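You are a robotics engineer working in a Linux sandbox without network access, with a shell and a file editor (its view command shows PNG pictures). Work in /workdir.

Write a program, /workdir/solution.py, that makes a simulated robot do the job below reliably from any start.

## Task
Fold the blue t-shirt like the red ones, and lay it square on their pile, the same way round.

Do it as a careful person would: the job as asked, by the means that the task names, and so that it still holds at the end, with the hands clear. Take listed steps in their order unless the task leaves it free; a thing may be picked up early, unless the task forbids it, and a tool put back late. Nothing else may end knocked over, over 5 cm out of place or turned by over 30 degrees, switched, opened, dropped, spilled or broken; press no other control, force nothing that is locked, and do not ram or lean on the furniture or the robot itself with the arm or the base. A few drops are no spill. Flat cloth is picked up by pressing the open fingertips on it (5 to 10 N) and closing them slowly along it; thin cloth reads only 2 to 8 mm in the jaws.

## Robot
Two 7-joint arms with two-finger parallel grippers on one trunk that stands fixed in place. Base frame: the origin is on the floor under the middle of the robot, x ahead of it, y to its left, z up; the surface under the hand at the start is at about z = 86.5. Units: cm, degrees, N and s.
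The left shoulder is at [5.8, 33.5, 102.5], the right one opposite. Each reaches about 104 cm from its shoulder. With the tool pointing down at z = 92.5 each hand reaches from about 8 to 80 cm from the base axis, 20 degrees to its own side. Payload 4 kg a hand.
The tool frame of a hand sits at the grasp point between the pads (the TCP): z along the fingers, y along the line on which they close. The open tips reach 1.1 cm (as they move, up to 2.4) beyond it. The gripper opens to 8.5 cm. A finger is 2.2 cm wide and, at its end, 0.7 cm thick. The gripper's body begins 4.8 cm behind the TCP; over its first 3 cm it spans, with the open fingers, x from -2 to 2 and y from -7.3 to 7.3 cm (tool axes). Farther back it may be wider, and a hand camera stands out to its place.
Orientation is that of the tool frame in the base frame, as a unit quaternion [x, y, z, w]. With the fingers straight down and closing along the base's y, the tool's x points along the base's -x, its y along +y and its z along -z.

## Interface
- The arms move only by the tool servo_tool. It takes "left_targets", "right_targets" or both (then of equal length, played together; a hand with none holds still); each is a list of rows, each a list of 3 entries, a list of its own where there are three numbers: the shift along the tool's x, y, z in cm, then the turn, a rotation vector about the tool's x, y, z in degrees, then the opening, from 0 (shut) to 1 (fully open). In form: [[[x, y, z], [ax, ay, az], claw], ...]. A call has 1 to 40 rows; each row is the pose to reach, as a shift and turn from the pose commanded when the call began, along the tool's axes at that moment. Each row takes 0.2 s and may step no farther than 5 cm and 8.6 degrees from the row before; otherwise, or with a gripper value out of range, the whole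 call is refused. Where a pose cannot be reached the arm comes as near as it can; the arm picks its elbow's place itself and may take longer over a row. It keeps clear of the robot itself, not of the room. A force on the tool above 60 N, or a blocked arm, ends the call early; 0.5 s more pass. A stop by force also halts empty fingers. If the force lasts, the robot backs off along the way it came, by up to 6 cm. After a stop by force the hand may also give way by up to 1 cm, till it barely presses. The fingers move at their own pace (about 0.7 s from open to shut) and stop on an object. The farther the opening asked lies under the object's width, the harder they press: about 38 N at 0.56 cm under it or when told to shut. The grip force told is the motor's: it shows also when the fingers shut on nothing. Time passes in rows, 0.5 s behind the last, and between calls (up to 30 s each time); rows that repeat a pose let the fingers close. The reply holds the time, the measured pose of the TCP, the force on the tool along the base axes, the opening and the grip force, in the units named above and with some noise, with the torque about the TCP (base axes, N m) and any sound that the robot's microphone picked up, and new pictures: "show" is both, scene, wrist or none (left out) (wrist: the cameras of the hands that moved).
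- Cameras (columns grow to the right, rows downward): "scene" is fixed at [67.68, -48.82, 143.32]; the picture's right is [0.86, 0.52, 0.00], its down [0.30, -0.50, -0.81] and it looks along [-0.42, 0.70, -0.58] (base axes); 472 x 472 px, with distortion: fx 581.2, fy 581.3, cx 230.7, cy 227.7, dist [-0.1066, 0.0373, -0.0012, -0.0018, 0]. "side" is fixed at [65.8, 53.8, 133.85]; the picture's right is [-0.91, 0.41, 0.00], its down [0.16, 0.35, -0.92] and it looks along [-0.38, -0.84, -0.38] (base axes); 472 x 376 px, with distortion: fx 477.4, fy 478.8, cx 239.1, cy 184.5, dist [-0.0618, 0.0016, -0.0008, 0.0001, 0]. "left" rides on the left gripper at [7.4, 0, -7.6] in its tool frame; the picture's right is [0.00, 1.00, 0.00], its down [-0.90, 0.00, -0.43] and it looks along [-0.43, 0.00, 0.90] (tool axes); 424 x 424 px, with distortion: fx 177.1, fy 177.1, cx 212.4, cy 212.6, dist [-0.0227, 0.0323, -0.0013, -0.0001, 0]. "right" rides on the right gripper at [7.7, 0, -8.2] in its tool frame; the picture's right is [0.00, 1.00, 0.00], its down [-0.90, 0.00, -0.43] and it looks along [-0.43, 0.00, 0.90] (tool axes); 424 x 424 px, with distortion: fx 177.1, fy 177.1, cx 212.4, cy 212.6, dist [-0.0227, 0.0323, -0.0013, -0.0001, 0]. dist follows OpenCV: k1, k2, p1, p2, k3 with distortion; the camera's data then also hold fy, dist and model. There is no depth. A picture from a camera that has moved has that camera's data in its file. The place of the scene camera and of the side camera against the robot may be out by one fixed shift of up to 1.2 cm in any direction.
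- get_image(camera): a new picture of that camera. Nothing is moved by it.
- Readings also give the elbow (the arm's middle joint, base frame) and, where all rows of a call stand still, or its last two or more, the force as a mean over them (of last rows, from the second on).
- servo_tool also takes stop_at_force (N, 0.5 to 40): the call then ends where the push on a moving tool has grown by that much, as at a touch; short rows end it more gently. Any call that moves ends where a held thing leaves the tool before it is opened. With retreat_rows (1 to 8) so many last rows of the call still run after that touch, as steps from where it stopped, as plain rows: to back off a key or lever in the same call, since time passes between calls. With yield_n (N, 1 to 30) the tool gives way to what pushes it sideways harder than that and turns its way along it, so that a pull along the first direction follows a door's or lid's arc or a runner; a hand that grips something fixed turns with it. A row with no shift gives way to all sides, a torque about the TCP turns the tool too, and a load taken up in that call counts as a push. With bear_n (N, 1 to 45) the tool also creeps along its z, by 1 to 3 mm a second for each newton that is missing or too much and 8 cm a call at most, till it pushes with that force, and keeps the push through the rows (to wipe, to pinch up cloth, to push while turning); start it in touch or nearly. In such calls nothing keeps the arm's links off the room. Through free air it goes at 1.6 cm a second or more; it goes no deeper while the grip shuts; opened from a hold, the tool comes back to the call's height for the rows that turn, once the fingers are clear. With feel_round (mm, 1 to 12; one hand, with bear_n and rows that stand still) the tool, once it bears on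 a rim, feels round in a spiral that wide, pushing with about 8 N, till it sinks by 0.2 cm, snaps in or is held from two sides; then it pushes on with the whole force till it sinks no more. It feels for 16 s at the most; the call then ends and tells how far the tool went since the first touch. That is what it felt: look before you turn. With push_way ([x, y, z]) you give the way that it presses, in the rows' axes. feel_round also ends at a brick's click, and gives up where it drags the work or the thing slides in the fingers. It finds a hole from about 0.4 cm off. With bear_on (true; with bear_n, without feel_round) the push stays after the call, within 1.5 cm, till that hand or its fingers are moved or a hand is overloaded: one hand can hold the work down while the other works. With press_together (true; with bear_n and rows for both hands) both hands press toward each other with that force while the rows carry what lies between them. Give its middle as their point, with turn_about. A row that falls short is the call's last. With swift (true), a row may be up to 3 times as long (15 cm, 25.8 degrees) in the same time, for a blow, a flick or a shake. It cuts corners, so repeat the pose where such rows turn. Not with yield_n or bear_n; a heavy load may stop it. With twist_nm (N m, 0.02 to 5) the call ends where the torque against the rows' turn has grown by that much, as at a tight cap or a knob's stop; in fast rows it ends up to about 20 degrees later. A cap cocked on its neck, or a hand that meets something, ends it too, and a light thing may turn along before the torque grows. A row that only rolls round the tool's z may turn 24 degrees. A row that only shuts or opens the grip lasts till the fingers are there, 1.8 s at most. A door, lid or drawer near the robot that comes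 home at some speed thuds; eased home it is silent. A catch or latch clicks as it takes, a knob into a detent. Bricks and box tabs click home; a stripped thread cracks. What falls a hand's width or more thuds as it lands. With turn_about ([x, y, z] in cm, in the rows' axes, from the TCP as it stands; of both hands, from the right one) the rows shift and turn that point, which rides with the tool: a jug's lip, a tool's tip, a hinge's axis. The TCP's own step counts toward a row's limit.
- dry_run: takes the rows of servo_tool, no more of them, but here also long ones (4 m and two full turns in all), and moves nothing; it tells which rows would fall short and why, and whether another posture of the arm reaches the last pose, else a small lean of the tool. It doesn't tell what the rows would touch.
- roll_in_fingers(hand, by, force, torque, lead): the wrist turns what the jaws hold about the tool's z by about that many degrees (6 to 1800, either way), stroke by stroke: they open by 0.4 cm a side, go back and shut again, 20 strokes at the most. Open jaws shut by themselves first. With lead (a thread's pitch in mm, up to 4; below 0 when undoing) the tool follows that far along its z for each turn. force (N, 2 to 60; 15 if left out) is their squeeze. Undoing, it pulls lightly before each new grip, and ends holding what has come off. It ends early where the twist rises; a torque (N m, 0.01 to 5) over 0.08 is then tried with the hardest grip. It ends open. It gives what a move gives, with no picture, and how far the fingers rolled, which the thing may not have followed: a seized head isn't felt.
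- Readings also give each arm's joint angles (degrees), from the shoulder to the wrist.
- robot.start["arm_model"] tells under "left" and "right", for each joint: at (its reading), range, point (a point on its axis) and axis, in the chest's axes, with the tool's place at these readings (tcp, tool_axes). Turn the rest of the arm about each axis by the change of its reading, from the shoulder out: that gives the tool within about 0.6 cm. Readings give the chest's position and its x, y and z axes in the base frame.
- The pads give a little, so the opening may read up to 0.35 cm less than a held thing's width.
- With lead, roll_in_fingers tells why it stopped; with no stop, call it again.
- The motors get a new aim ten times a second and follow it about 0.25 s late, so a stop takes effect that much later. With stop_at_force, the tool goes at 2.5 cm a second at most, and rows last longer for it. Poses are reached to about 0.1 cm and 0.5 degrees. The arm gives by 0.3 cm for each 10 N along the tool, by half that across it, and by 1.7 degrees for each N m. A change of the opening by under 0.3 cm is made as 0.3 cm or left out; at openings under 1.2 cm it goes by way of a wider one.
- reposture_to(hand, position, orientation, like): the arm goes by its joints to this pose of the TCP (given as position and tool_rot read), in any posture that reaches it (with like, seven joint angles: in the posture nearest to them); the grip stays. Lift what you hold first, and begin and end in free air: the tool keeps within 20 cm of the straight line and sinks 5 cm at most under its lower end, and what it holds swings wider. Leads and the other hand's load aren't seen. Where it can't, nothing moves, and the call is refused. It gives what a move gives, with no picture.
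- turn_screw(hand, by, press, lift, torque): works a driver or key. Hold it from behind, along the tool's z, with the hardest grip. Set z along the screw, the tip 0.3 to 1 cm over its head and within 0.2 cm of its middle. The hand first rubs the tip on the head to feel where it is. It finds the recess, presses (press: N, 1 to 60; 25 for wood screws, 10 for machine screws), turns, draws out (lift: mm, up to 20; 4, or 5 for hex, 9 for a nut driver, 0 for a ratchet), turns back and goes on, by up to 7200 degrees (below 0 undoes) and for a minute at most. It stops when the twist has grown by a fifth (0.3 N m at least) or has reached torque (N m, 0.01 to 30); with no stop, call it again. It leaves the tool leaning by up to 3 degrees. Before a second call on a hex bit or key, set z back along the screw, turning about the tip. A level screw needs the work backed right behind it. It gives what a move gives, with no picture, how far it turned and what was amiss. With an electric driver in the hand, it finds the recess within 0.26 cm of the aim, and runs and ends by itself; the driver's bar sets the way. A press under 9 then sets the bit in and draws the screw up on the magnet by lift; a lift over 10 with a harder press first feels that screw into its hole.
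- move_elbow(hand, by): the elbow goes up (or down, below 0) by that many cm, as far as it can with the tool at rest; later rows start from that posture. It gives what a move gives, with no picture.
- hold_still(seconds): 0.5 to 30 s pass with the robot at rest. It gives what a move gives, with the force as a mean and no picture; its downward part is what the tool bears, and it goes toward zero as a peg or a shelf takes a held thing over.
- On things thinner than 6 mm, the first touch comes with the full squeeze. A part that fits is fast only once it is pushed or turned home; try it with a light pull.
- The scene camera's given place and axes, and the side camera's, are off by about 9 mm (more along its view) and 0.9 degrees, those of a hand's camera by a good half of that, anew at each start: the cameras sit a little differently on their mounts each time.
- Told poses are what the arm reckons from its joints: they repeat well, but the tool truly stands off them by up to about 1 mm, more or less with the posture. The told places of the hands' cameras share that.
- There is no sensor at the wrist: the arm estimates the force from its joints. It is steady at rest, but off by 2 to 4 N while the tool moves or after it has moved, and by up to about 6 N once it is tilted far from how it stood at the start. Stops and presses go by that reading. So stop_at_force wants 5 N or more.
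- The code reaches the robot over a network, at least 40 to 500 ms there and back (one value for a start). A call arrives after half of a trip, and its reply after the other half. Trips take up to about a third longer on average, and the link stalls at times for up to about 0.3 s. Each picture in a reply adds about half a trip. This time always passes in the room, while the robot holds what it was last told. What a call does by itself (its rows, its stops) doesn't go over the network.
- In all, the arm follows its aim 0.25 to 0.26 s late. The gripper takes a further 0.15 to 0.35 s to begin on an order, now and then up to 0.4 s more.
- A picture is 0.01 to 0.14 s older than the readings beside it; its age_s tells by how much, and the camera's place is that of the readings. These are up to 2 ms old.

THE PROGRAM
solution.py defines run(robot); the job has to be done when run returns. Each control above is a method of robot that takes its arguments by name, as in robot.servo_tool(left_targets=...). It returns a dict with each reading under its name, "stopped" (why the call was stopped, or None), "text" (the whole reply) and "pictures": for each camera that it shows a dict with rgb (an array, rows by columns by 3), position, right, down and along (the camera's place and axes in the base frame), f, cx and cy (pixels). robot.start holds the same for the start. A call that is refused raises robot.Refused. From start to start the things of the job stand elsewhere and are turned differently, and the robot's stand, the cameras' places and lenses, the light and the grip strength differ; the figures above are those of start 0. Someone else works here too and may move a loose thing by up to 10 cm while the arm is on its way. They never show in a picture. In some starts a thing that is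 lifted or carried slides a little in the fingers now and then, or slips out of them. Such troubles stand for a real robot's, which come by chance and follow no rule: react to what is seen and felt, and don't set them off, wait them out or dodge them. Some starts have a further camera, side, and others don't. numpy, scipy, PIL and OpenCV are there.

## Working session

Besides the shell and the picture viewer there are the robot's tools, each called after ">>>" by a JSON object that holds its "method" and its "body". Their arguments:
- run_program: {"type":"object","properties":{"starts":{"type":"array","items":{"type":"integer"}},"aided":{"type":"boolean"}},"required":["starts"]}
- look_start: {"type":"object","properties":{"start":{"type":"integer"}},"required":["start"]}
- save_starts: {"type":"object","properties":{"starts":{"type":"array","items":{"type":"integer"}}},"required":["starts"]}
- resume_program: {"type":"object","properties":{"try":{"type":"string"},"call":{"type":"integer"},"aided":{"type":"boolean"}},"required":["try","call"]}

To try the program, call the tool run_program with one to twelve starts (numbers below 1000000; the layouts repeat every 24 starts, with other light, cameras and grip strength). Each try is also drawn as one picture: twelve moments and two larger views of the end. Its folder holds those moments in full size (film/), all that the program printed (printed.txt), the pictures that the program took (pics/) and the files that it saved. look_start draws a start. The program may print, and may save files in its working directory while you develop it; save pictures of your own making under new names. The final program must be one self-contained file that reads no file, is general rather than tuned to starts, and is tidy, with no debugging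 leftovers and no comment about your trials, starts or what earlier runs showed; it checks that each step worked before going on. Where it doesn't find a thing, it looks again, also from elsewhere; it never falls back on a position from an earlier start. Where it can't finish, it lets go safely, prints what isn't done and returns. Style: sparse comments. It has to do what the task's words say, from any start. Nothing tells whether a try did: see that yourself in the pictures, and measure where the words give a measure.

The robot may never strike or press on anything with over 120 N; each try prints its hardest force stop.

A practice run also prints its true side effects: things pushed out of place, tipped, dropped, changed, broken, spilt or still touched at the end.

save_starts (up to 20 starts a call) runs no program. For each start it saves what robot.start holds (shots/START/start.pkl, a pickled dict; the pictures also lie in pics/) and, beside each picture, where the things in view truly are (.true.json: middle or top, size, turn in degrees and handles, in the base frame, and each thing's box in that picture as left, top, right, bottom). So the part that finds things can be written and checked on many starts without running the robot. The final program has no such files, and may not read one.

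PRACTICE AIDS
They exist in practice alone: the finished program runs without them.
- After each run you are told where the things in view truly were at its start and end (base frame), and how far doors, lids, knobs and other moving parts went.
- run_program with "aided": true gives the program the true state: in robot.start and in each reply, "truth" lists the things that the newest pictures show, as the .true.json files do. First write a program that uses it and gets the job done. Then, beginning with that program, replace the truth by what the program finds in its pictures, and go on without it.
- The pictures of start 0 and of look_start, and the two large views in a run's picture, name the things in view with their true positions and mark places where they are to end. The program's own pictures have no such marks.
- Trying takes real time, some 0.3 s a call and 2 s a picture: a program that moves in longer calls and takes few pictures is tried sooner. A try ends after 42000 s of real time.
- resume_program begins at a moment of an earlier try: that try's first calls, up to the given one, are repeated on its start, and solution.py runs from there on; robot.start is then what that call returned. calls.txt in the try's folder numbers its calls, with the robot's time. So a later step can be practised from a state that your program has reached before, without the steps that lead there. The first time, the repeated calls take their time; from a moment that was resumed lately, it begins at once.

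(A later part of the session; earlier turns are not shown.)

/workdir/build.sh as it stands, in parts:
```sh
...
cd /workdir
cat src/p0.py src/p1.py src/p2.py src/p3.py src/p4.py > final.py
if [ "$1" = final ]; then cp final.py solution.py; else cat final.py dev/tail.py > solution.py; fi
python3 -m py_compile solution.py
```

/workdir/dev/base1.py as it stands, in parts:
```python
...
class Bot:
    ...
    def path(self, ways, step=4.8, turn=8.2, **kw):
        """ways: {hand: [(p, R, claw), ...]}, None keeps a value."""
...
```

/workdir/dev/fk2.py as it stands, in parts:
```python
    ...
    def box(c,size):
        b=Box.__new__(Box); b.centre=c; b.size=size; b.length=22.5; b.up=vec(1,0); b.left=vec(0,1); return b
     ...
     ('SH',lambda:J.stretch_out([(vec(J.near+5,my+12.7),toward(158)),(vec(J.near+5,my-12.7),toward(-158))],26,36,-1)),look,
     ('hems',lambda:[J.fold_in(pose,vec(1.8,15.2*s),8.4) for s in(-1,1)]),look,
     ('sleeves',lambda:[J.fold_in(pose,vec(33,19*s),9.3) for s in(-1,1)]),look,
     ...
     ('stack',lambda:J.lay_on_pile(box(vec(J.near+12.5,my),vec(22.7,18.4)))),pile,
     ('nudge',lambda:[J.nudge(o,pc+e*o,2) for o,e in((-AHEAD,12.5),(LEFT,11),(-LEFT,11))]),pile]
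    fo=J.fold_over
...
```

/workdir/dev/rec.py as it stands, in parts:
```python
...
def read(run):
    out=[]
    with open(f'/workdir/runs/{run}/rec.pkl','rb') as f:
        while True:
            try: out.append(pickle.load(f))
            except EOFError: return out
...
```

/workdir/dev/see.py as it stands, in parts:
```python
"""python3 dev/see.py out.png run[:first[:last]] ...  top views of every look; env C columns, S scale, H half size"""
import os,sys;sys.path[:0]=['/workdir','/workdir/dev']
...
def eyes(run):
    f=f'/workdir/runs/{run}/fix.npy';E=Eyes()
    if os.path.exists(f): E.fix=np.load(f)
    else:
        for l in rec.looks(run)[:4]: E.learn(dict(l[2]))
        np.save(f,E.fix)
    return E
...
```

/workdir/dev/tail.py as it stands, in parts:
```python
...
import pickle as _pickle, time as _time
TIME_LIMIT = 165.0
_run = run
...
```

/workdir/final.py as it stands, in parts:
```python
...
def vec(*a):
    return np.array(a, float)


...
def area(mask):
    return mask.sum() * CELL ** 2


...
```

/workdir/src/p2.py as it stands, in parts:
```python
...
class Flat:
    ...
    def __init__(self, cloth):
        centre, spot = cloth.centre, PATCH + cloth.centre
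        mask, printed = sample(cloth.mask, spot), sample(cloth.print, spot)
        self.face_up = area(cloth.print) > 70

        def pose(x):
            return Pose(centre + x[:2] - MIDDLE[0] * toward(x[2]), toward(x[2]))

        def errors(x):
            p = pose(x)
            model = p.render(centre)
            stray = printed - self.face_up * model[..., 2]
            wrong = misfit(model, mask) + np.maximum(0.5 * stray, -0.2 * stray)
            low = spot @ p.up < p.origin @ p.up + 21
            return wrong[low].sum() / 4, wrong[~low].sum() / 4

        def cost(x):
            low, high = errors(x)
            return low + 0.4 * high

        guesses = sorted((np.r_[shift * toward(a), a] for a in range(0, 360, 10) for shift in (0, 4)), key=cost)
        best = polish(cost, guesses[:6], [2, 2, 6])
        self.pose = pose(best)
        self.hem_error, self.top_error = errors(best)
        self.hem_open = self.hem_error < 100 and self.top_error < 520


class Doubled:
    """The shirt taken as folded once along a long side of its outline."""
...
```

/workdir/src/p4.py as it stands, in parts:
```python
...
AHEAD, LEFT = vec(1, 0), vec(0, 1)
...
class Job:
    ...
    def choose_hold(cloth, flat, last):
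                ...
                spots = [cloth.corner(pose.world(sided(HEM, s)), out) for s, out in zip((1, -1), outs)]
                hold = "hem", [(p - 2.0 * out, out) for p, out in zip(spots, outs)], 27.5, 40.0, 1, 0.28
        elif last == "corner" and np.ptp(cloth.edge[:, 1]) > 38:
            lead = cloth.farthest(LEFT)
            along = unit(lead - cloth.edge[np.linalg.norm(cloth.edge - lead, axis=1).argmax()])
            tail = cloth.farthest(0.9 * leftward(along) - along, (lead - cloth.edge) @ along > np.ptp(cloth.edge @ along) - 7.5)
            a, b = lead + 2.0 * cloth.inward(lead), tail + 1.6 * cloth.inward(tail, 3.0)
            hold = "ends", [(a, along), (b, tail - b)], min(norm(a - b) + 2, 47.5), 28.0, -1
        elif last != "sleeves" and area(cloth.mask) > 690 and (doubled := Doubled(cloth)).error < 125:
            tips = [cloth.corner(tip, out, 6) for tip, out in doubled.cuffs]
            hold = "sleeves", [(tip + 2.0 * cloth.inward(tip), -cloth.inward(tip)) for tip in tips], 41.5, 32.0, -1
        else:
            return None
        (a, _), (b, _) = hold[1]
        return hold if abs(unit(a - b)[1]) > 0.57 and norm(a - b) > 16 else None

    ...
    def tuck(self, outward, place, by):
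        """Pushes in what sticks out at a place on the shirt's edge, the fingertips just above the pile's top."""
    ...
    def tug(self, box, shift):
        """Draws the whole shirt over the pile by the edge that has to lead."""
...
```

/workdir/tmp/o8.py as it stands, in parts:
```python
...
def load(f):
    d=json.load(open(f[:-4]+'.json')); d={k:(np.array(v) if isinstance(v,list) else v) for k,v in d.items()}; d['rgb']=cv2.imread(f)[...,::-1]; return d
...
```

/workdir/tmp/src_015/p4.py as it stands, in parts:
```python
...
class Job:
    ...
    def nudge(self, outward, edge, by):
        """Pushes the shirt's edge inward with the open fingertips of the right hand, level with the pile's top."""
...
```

View /workdir/tmp/a.png

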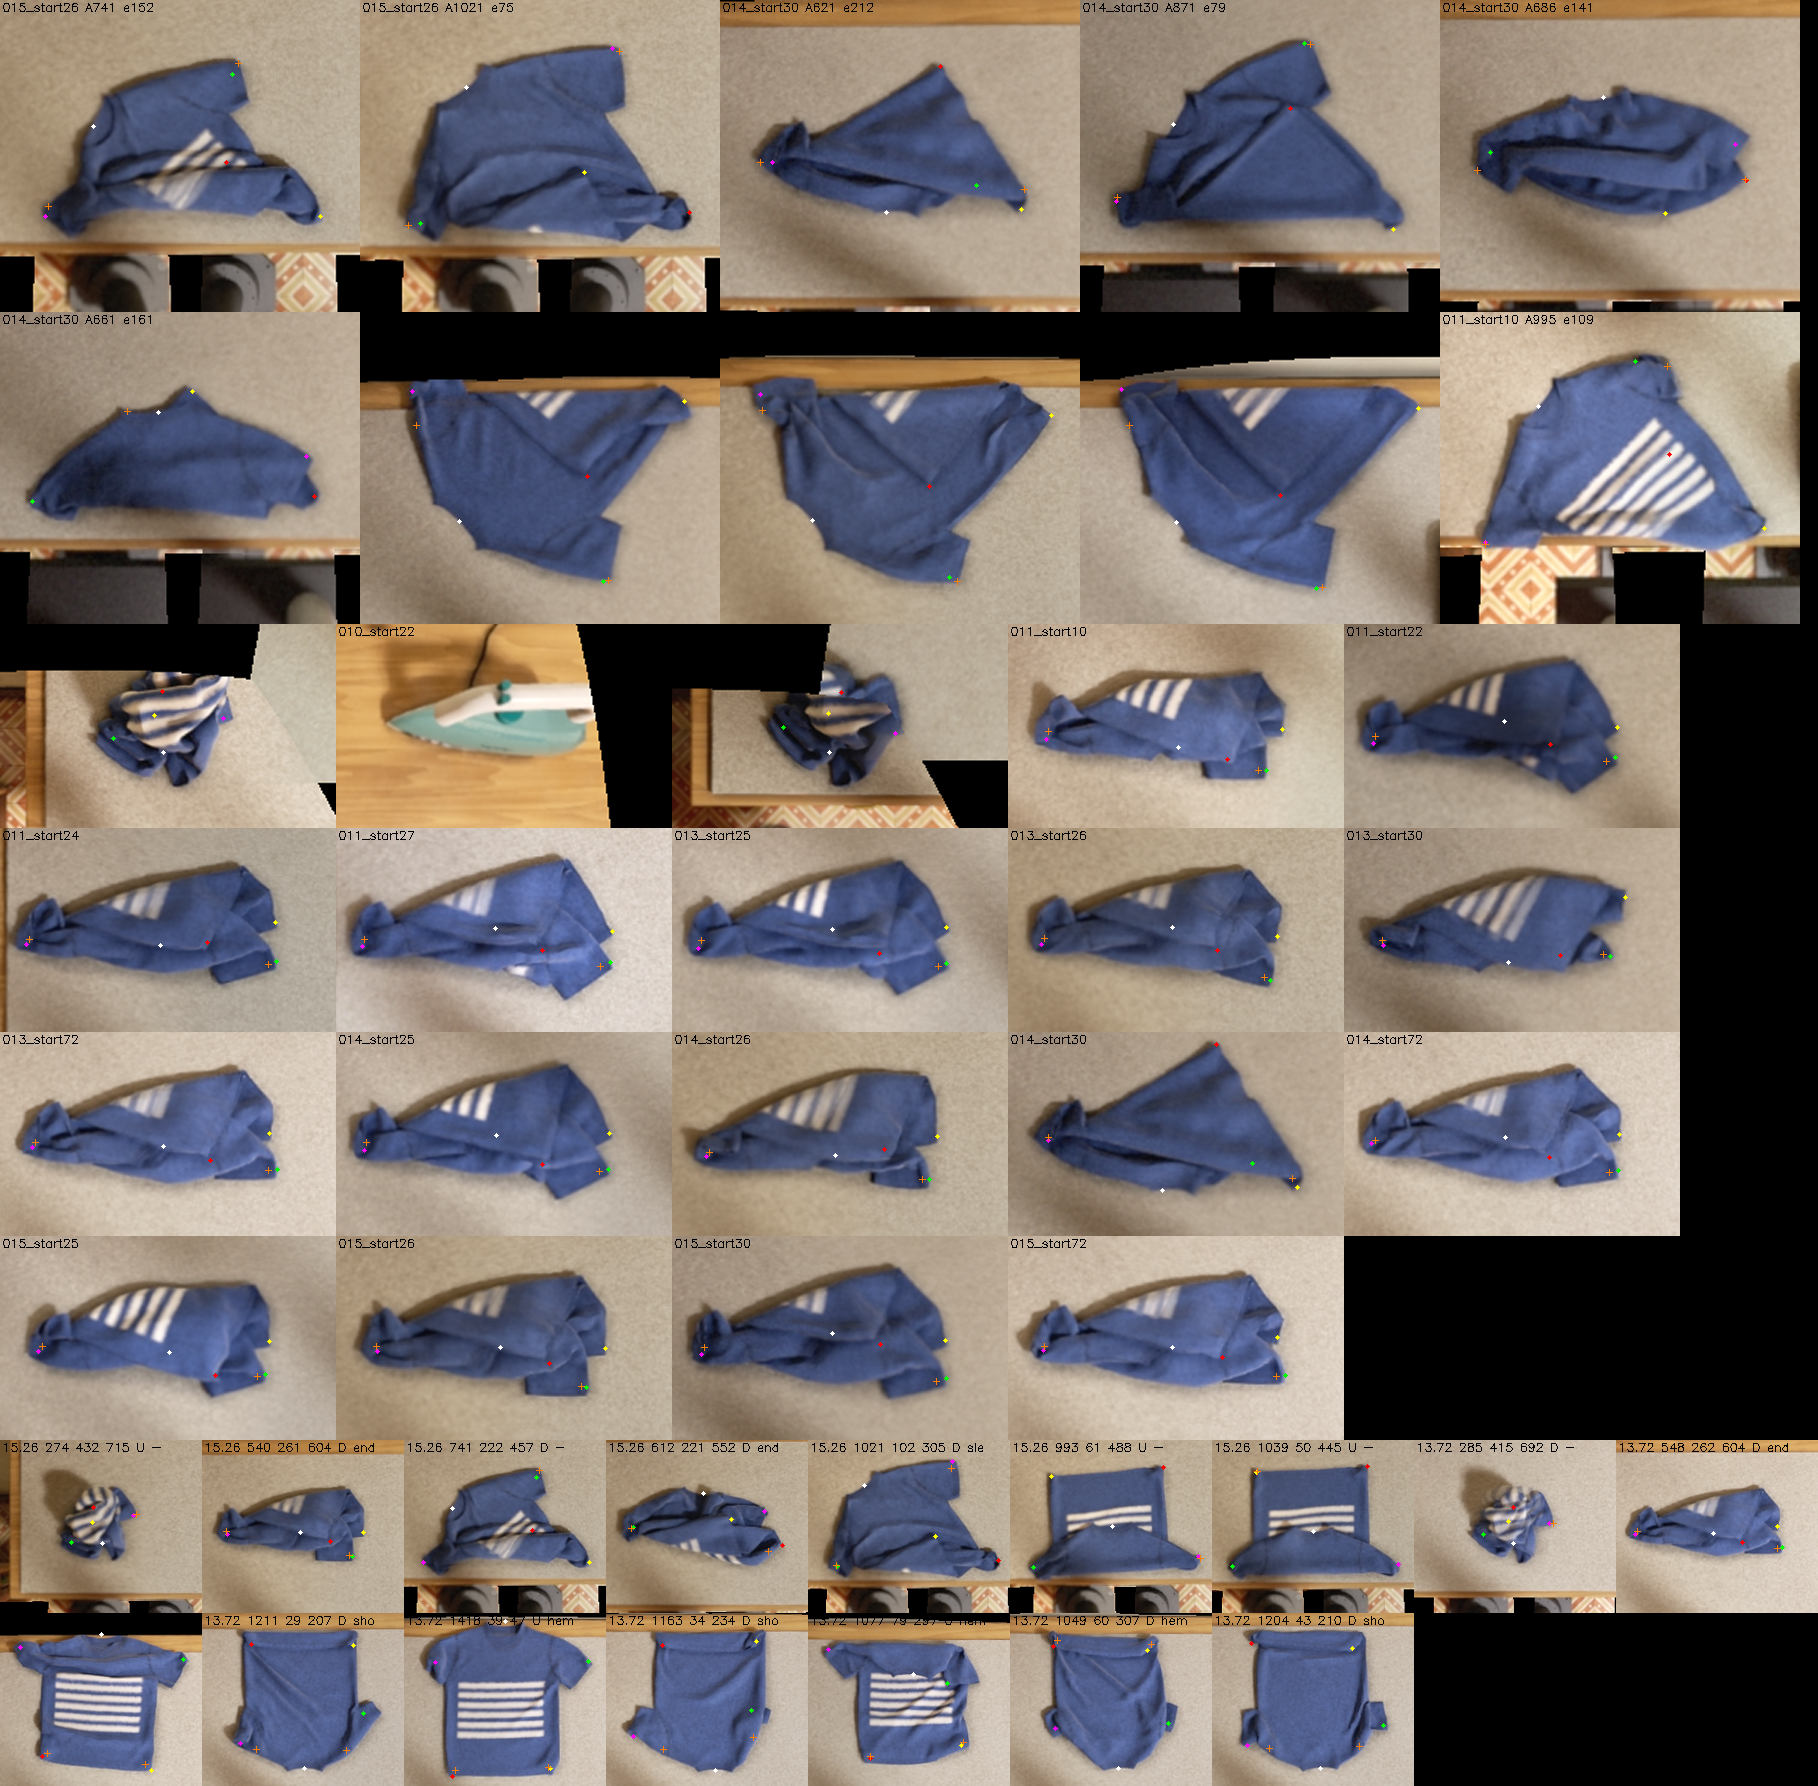

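```bash
cd /workdir; python3 - <<'E'
def sub(f,a,b,n=1):
    s=open(f).read(); assert s.count(a)>=1,(f,a); open(f,'w').write(s.replace(a,b,n))
sub('src/p4.py','area(cloth.mask) > 690 and (doubled := Doubled(cloth)).error < 125','area(cloth.mask) > 710 and (doubled := Doubled(cloth)).error < 165')
sub('src/p2.py','self.hem_error < 100 and','self.hem_error < 85 and')
sub('dev/fk2.py',"""     ('nudge',lambda:[J.nudge(o,pc+e*o,2) for o,e in((-AHEAD,12.5),(LEFT,11),(-LEFT,11))]),pile]""","""     ('tuck',lambda:[J.tuck(o,pc+e*o+4*AHEAD,2) for o,e in((LEFT,11),(-LEFT,11))]),pile,
     ('tug',lambda:[J.tug(box(pc-3*o,vec(22,18)),3*o) for o in(AHEAD,-AHEAD,LEFT,-LEFT)]),pile]""")
sub('dev/fk2.py','vec(1.8,15.2*s),8.4','vec(1.8,15.2*s),6.5')
sub('dev/see.py',"    if os.path.exists(f): E.fix=np.load(f)\n","    st=[l for l in open(f'/workdir/runs/{run}/solution.py') if l.startswith('STATE = ')]\n    if st: E.fix=np.array(eval(st[0][8:])['fix'])\n    elif os.path.exists(f): E.fix=np.load(f)\n")
import re
s=open('dev/tail.py').read()
s=re.sub(r'VARIANTS = .*','VARIANTS = {58.6: dict(inset=3.5), 40.7: dict(inset=1.5, hands=2, hem_tilt=30.0, miss=(-3.5, 0)), 58.8: dict(inset=3.0, miss=(0, 3))}',s).replace('TIME_LIMIT = 165.0','TIME_LIMIT = 200.0')
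open('dev/tail.py','w').write(s)
E
./build.sh; FROM=hems python3 dev/fk2.py 0 2 22 1 2>&1 ; python3 -m pyflakes final.py 2>/dev/null | head
```

```text
== 0 (35, 23, 60.5)
home[R R] look <r[20, 38]><l[43, -45]>hems look[shelf3 E] <r[0, 35]><l[12, -37]>sleeves[R R R] look[E] <r[40, -7]>hem[R] look pile[q3=71] stack[short 4.5 R] pile[q3=70] tuck[err2.2 q3=102 R] pile[q3=107 q6=115] tug[R] pile  t 215.3
== 2 (40, 28, 54.9)
home[R R] look <r[35, 38]><l[43, -45]>hems[shelf4 E] look[E] <r[0, 35]><l[10, -35]>sleeves[R R E] look <r[58, -5]>hem[q1=118 q3=78 R] look[q1=148 q3=98] pile[q1=148 q3=123] stack[short 0.0 R] pile tuck[R] pile tug pile  t 206.9
== 22 (40, 68, 54.5)
home[R R] look <l[20, 30]><l[17, -36]>hems look <l[0, 35]><l[0, -35]>sleeves look <l[30, 10]>hem look pile stack[short 0.0] pile[q3=71] tuck[R R] pile tug pile  t 176.3
== 1 (25, 73, 39.5)
home[R R] look <l[2, 35]><l[2, -35]>hems[R] look <l[0, 35]><l[0, -35]>sleeves look <r[30, 18]>hem[R R] look pile stack[short 0.0 R R] pile tuck[R] pile tug pile  t 191.9
```

```bash
cd /workdir; ls; wc -l solution.py src/*; ls runs | tail -30
```

```text
__pycache__
build.sh
dev
final.py
pics
runs
shots
solution.py
src
start0
tmp
  1142 solution.py
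    54 src/p0.py
   235 src/p1.py
   137 src/p2.py
   254 src/p3.py
   422 src/p4.py
  2244 total
011_start10
011_start22
011_start24
011_start27
012_start0
012_start12
012_start18
012_start19
012_start20
012_start21
012_start23
012_start48
012_start6
012_start7
012_start8
012_start9
013_start25
013_start26
013_start30
013_start72
014_start25
014_start26
014_start30
014_start72
015_start25
015_start26
015_start30
015_start72
016_start72
017_start72
```

>>> {"method": "run_program", "body": {"starts": [3,7,5,12], "aided": true}}

```text
start 3: the program ran to its end; ended at 289 s after 79 calls; force stops 0; side effects: none; picture: runs/018_start3/film.png
truly, at the start (base frame, cm): small blue t-shirt middle [48.2, 3.1, 90.0], its own corners (two of the hem, then the upper outer ends) [[52.4, 5.0, 86.8], [48.3, 4.4, 86.6], [41.5, 8.4, 86.6], [53.4, -6.0, 86.6]], the middle of its top edge [43.6, 0.0, 87.1], 21% lying open
truly, at the end (base frame, cm): small blue t-shirt middle [42.3, -52.6, 92.6], its own corners (two of the hem, then the upper outer ends) [[47.2, -47.5, 90.8], [52.7, -56.0, 90.8], [41.4, -63.9, 91.6], [42.5, -53.1, 93.5]], the middle of its top edge [55.2, -53.6, 90.9], 27% lying open; folded red t-shirt middle [45.2, -53.9, 89.6], turned -89.0 degrees; folded red t-shirt middle [46.2, -53.6, 87.5], turned -92.0 degrees
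{'tilt': 35.0, 'lift': 1.8, 'hem_tilt': 40.0, 'inset': 2.5, 'hands': 1, 'slack': 7.0, 'miss': (0, 0)}
  34.5 s  mat 30.0 to 75.9, left 27.9; pile [ 45.1 -53.7] size [22.6 18.4] top 90.0 at 0.7
  39.7 s  area 289, hem error 417, top error 715, face up, collar at 82 degrees
  39.7 s  hanging it from a corner
  63.4 s  area 564, hem error 250, top error 595, face down, collar at 39 degrees
  63.4 s  laying it out by its ends
  85.2 s  area 1057, hem error 44, top error 347, face down, collar at 178 degrees
  85.2 s  laying it out by its hem
 111.7 s  area 1368, hem error 34, top error 49, face down, collar at -175 degrees
 111.7 s  from [ -0.3 -20.6] to [42.8 19.8]
 142.4 s  from [ -1.1 -19.1] to [41.5 16.1]
 175.1 s  from [-0.9 -9.4] to [41.5 10.9]
 199.1 s  from [18.5 -9.4] to [41.2 11. ]
 199.1 s  parcel [22.6 19.5] at 2, overhang 0.8
 205.6 s  short 0.0
 247.0 s  on the pile [ 45.  -53.8]: size [22.7 18.9] for [22.5 18.5], off by [-0.5  0.4], turned 5, overhang 1.2, fill 0.90, top 94.9
 261.5 s  on the pile [ 45.  -53.8]: size [22.7 18.9] for [22.5 18.5], off by [-0.5  0.4], turned 5, overhang 1.2, fill 0.90, top 94.8
 276.4 s  on the pile [ 45.  -53.8]: size [22.7 18.8] for [22.5 18.5], off by [-0.5  0.4], turned 5, overhang 1.2, fill 0.90, top 94.8
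 288.7 s  on the pile [ 45.  -53.8]: size [22.7 18.7] for [22.5 18.5], off by [-0.4  0.4], turned 6, overhang 1.0, fill 0.90, top 94.8

start 7: the program ran to its end; ended at 351 s after 98 calls; force stops 0; side effects: none; picture: runs/018_start7/film.png
truly, at the start (base frame, cm): small blue t-shirt middle [58.6, 7.2, 90.0], its own corners (two of the hem, then the upper outer ends) [[62.6, 9.5, 86.8], [58.6, 8.5, 86.6], [51.6, 11.9, 86.6], [64.6, -1.4, 86.6]], the middle of its top edge [54.3, 3.7, 87.1], 21% lying open
truly, at the end (base frame, cm): small blue t-shirt middle [53.5, -52.1, 91.9], its own corners (two of the hem, then the upper outer ends) [[57.9, -50.3, 92.7], [58.5, -49.8, 90.8], [49.5, -66.3, 85.6], [55.9, -46.0, 92.0]], the middle of its top edge [67.3, -53.2, 89.1], 32% lying open; folded red t-shirt middle [54.7, -54.4, 89.6], turned -88.0 degrees
truly, parts that move: top left linen drawer slides from 0 (shut) to 328 (open) mm: 0 at the start, 0 to 0 on the way, 0 at the end; upper left linen drawer slides from 0 (shut) to 328 (open) mm: 0 at the start, 0 to 0 on the way, 0 at the end
{'tilt': 35.0, 'lift': 1.8, 'hem_tilt': 40.0, 'inset': 3.5, 'hands': 1, 'slack': 7.0, 'miss': (0, 0)}
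  34.4 s  mat 39.9 to 85.8, left 27.8; pile [ 54.6 -53.9] size [22.4 18.4] top 89.9 at 1.2
  38.9 s  area 280, hem error 421, top error 715, face up, collar at 79 degrees
  38.9 s  hanging it from a corner
  60.4 s  area 511, hem error 293, top error 577, face down, collar at 135 degrees
  60.4 s  laying it out by its ends
  79.8 s  area 1095, hem error 37, top error 315, face down, collar at 180 degrees
  79.8 s  laying it out by its hem
 104.4 s  area 1368, hem error 33, top error 56, face down, collar at -174 degrees
 104.4 s  from [ -0.3 -21.2] to [42.6 19.8]
 134.4 s  from [ -2.6 -16.7] to [40.3 15.1]
 166.2 s  from [-2.3 -9. ] to [39.8 10.5]
 196.2 s  from [14.2 -9.3] to [39.6 10.8]
 196.2 s  parcel [24.6 19. ] at -1, overhang 0.7
 201.8 s  short 0.0
 231.3 s  the fingers shut on nothing
 255.5 s  short 0.0
 298.9 s  on the pile [ 54.5 -53.8]: size [23.4 20. ] for [22.  18.3], off by [0.2 0.4], turned 10, overhang 1.0, fill 0.86, top 95.6
 313.7 s  on the pile [ 54.5 -53.8]: size [23.8 19.4] for [22.  18.3], off by [0.1 0.3], turned 12, overhang 1.1, fill 0.86, top 95.6
 326.4 s  on the pile [ 54.2 -54. ]: size [24.1 19.2] for [22.  18.3], off by [0.4 0.7], turned 14, overhang 1.1, fill 0.85, top 95.4
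 338.6 s  on the pile [ 54.2 -54. ]: size [23.9 19.1] for [22.  18.3], off by [0.5 0.4], turned 15, overhang 1.3, fill 0.85, top 95.6
 350.9 s  on the pile [ 54.2 -54. ]: size [23.8 19.1] for [22.  18.3], off by [0.6 0.4], turned 15, overhang 1.0, fill 0.86, top 95.4

start 5: the program ran to its end; ended at 287 s after 93 calls; force stops 0; side effects: none; picture: runs/018_start5/film.png
truly, at the start (base frame, cm): small blue t-shirt middle [40.7, 21.2, 90.0], its own corners (two of the hem, then the upper outer ends) [[45.4, 21.1, 86.8], [41.4, 22.3, 86.6], [37.2, 29.0, 86.6], [41.2, 10.8, 86.6]], the middle of its top edge [35.3, 20.5, 87.1], 21% lying open; folded red t-shirt middle [41.6, -37.9, 89.6], turned -88.0 degrees; folded red t-shirt middle [42.6, -37.4, 87.5], turned -91.0 degrees
truly, at the end (base frame, cm): small blue t-shirt middle [38.0, -37.2, 92.3], its own corners (two of the hem, then the upper outer ends) [[41.9, -35.7, 91.3], [41.3, -40.6, 91.4], [41.5, -43.8, 91.2], [38.3, -29.5, 92.2]], the middle of its top edge [50.7, -37.0, 90.8], 27% lying open; folded red t-shirt middle [41.6, -37.9, 89.6], turned -88.0 degrees; folded red t-shirt middle [42.6, -37.4, 87.5], turned -91.0 degrees
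{'tilt': 35.0, 'lift': 1.8, 'hem_tilt': 30.0, 'inset': 1.5, 'hands': 2, 'slack': 7.0, 'miss': (-3.5, 0)}
  29.6 s  mat 24.9 to 71.0, left 43.0; pile [ 41.6 -37.7] size [22.5 18.5] top 89.9 at -0.4
  33.3 s  area 293, hem error 406, top error 717, face up, collar at 45 degrees
  33.3 s  hanging it from a corner
  55.2 s  area 570, hem error 245, top error 571, face down, collar at 135 degrees
  55.2 s  laying it out by its ends
  76.1 s  area 1075, hem error 25, top error 387, face down, collar at 176 degrees
  76.1 s  laying it out by its hem
  99.2 s  area 1427, hem error 18, top error 32, face down, collar at -179 degrees
  99.2 s  from [ -0.3 -20.7] to [43.5 21.1]
 131.4 s  from [ -0.6 -17.9] to [42.1 16.8]
 164.3 s  from [-0.6 -9.2] to [41.8  9.6]
 186.7 s  from [18.8 -8.9] to [41.5  9.8]
 186.7 s  parcel [22.6 18.3] at 1, overhang 0.4
 190.8 s  short 0.0
 219.6 s  on the pile [ 41.5 -37.8]: size [21.  18.7] for [22.5 18.5], off by [-3.9  0.4], turned -4, overhang 0.8, fill 0.91, top 93.6
 239.1 s  on the pile [ 41.5 -37.8]: size [23.7 17.8] for [22.5 18.5], off by [-2.2 -0.2], turned -1, overhang 1.4, fill 0.89, top 93.7
 260.1 s  on the pile [ 41.5 -37.8]: size [24.5 17.2] for [22.5 18.5], off by [-0.9 -0.3], turned 1, overhang 2.3, fill 0.91, top 93.9
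 273.0 s  on the pile [ 41.5 -37.8]: size [24.5 17.2] for [22.5 18.5], off by [-1.  -0.3], turned 2, overhang 1.9, fill 0.90, top 93.9
 286.4 s  on the pile [ 41.5 -37.8]: size [24.5 17.5] for [22.5 18.5], off by [-0.9 -0.2], turned 2, overhang 1.4, fill 0.89, top 93.9

start 12: the program ran to its end; ended at 291 s after 83 calls; force stops 0; side effects: none; picture: runs/018_start12/film.png
truly, at the start (base frame, cm): small blue t-shirt middle [58.8, 6.4, 90.0], its own corners (two of the hem, then the upper outer ends) [[62.8, 8.6, 86.8], [58.8, 7.7, 86.6], [51.8, 11.3, 86.6], [64.5, -2.4, 86.6]], the middle of its top edge [54.4, 3.0, 87.1], 21% lying open
truly, at the end (base frame, cm): small blue t-shirt middle [52.3, -51.6, 92.2], its own corners (two of the hem, then the upper outer ends) [[60.2, -45.2, 90.8], [60.9, -56.1, 92.2], [52.8, -57.2, 91.5], [50.9, -45.7, 92.0]], the middle of its top edge [64.9, -51.9, 90.8], 26% lying open; folded red t-shirt middle [54.5, -53.0, 89.6], turned -87.0 degrees; folded red t-shirt middle [55.6, -52.4, 87.5], turned -90.0 degrees
{'tilt': 35.0, 'lift': 1.8, 'hem_tilt': 40.0, 'inset': 3.0, 'hands': 1, 'slack': 7.0, 'miss': (0, 3)}
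  30.2 s  mat 39.9 to 85.5, left 27.7; pile [ 54.4 -52.8] size [22.8 18.5] top 89.9 at 2.7
  34.6 s  area 272, hem error 420, top error 688, face down, collar at 45 degrees
  34.6 s  hanging it from a corner
  55.0 s  area 639, hem error 209, top error 547, face down, collar at 135 degrees
  55.0 s  laying it out by its ends
  73.0 s  area 1136, hem error 23, top error 293, face down, collar at -180 degrees
  73.0 s  laying it out by its hem
  96.5 s  area 1411, hem error 25, top error 36, face down, collar at -179 degrees
  96.5 s  from [ -0.2 -19.9] to [43.4 19.5]
 132.4 s  from [ -1.5 -17.7] to [41.9 14.6]
 186.3 s  from [-1.5 -9.5] to [41.9  7.9]
 210.7 s  from [19.6 -9.7] to [41.4  8.2]
 210.7 s  parcel [21.3 16.8] at -1, overhang 0.8
 217.0 s  short 0.0
 261.0 s  on the pile [ 54.5 -53. ]: size [22.  16.1] for [22.4 18.4], off by [-0.5  2.3], turned -0, overhang 0.8, fill 0.94, top 94.1
 278.6 s  on the pile [ 54.5 -53. ]: size [22.2 17.9] for [22.4 18.4], off by [-0.1  0.7], turned -3, overhang 1.3, fill 0.92, top 94.5
 291.0 s  on the pile [ 54.5 -53. ]: size [22.2 17.7] for [22.4 18.4], off by [-0.1  0.8], turned -1, overhang 0.8, fill 0.92, top 94.4
```

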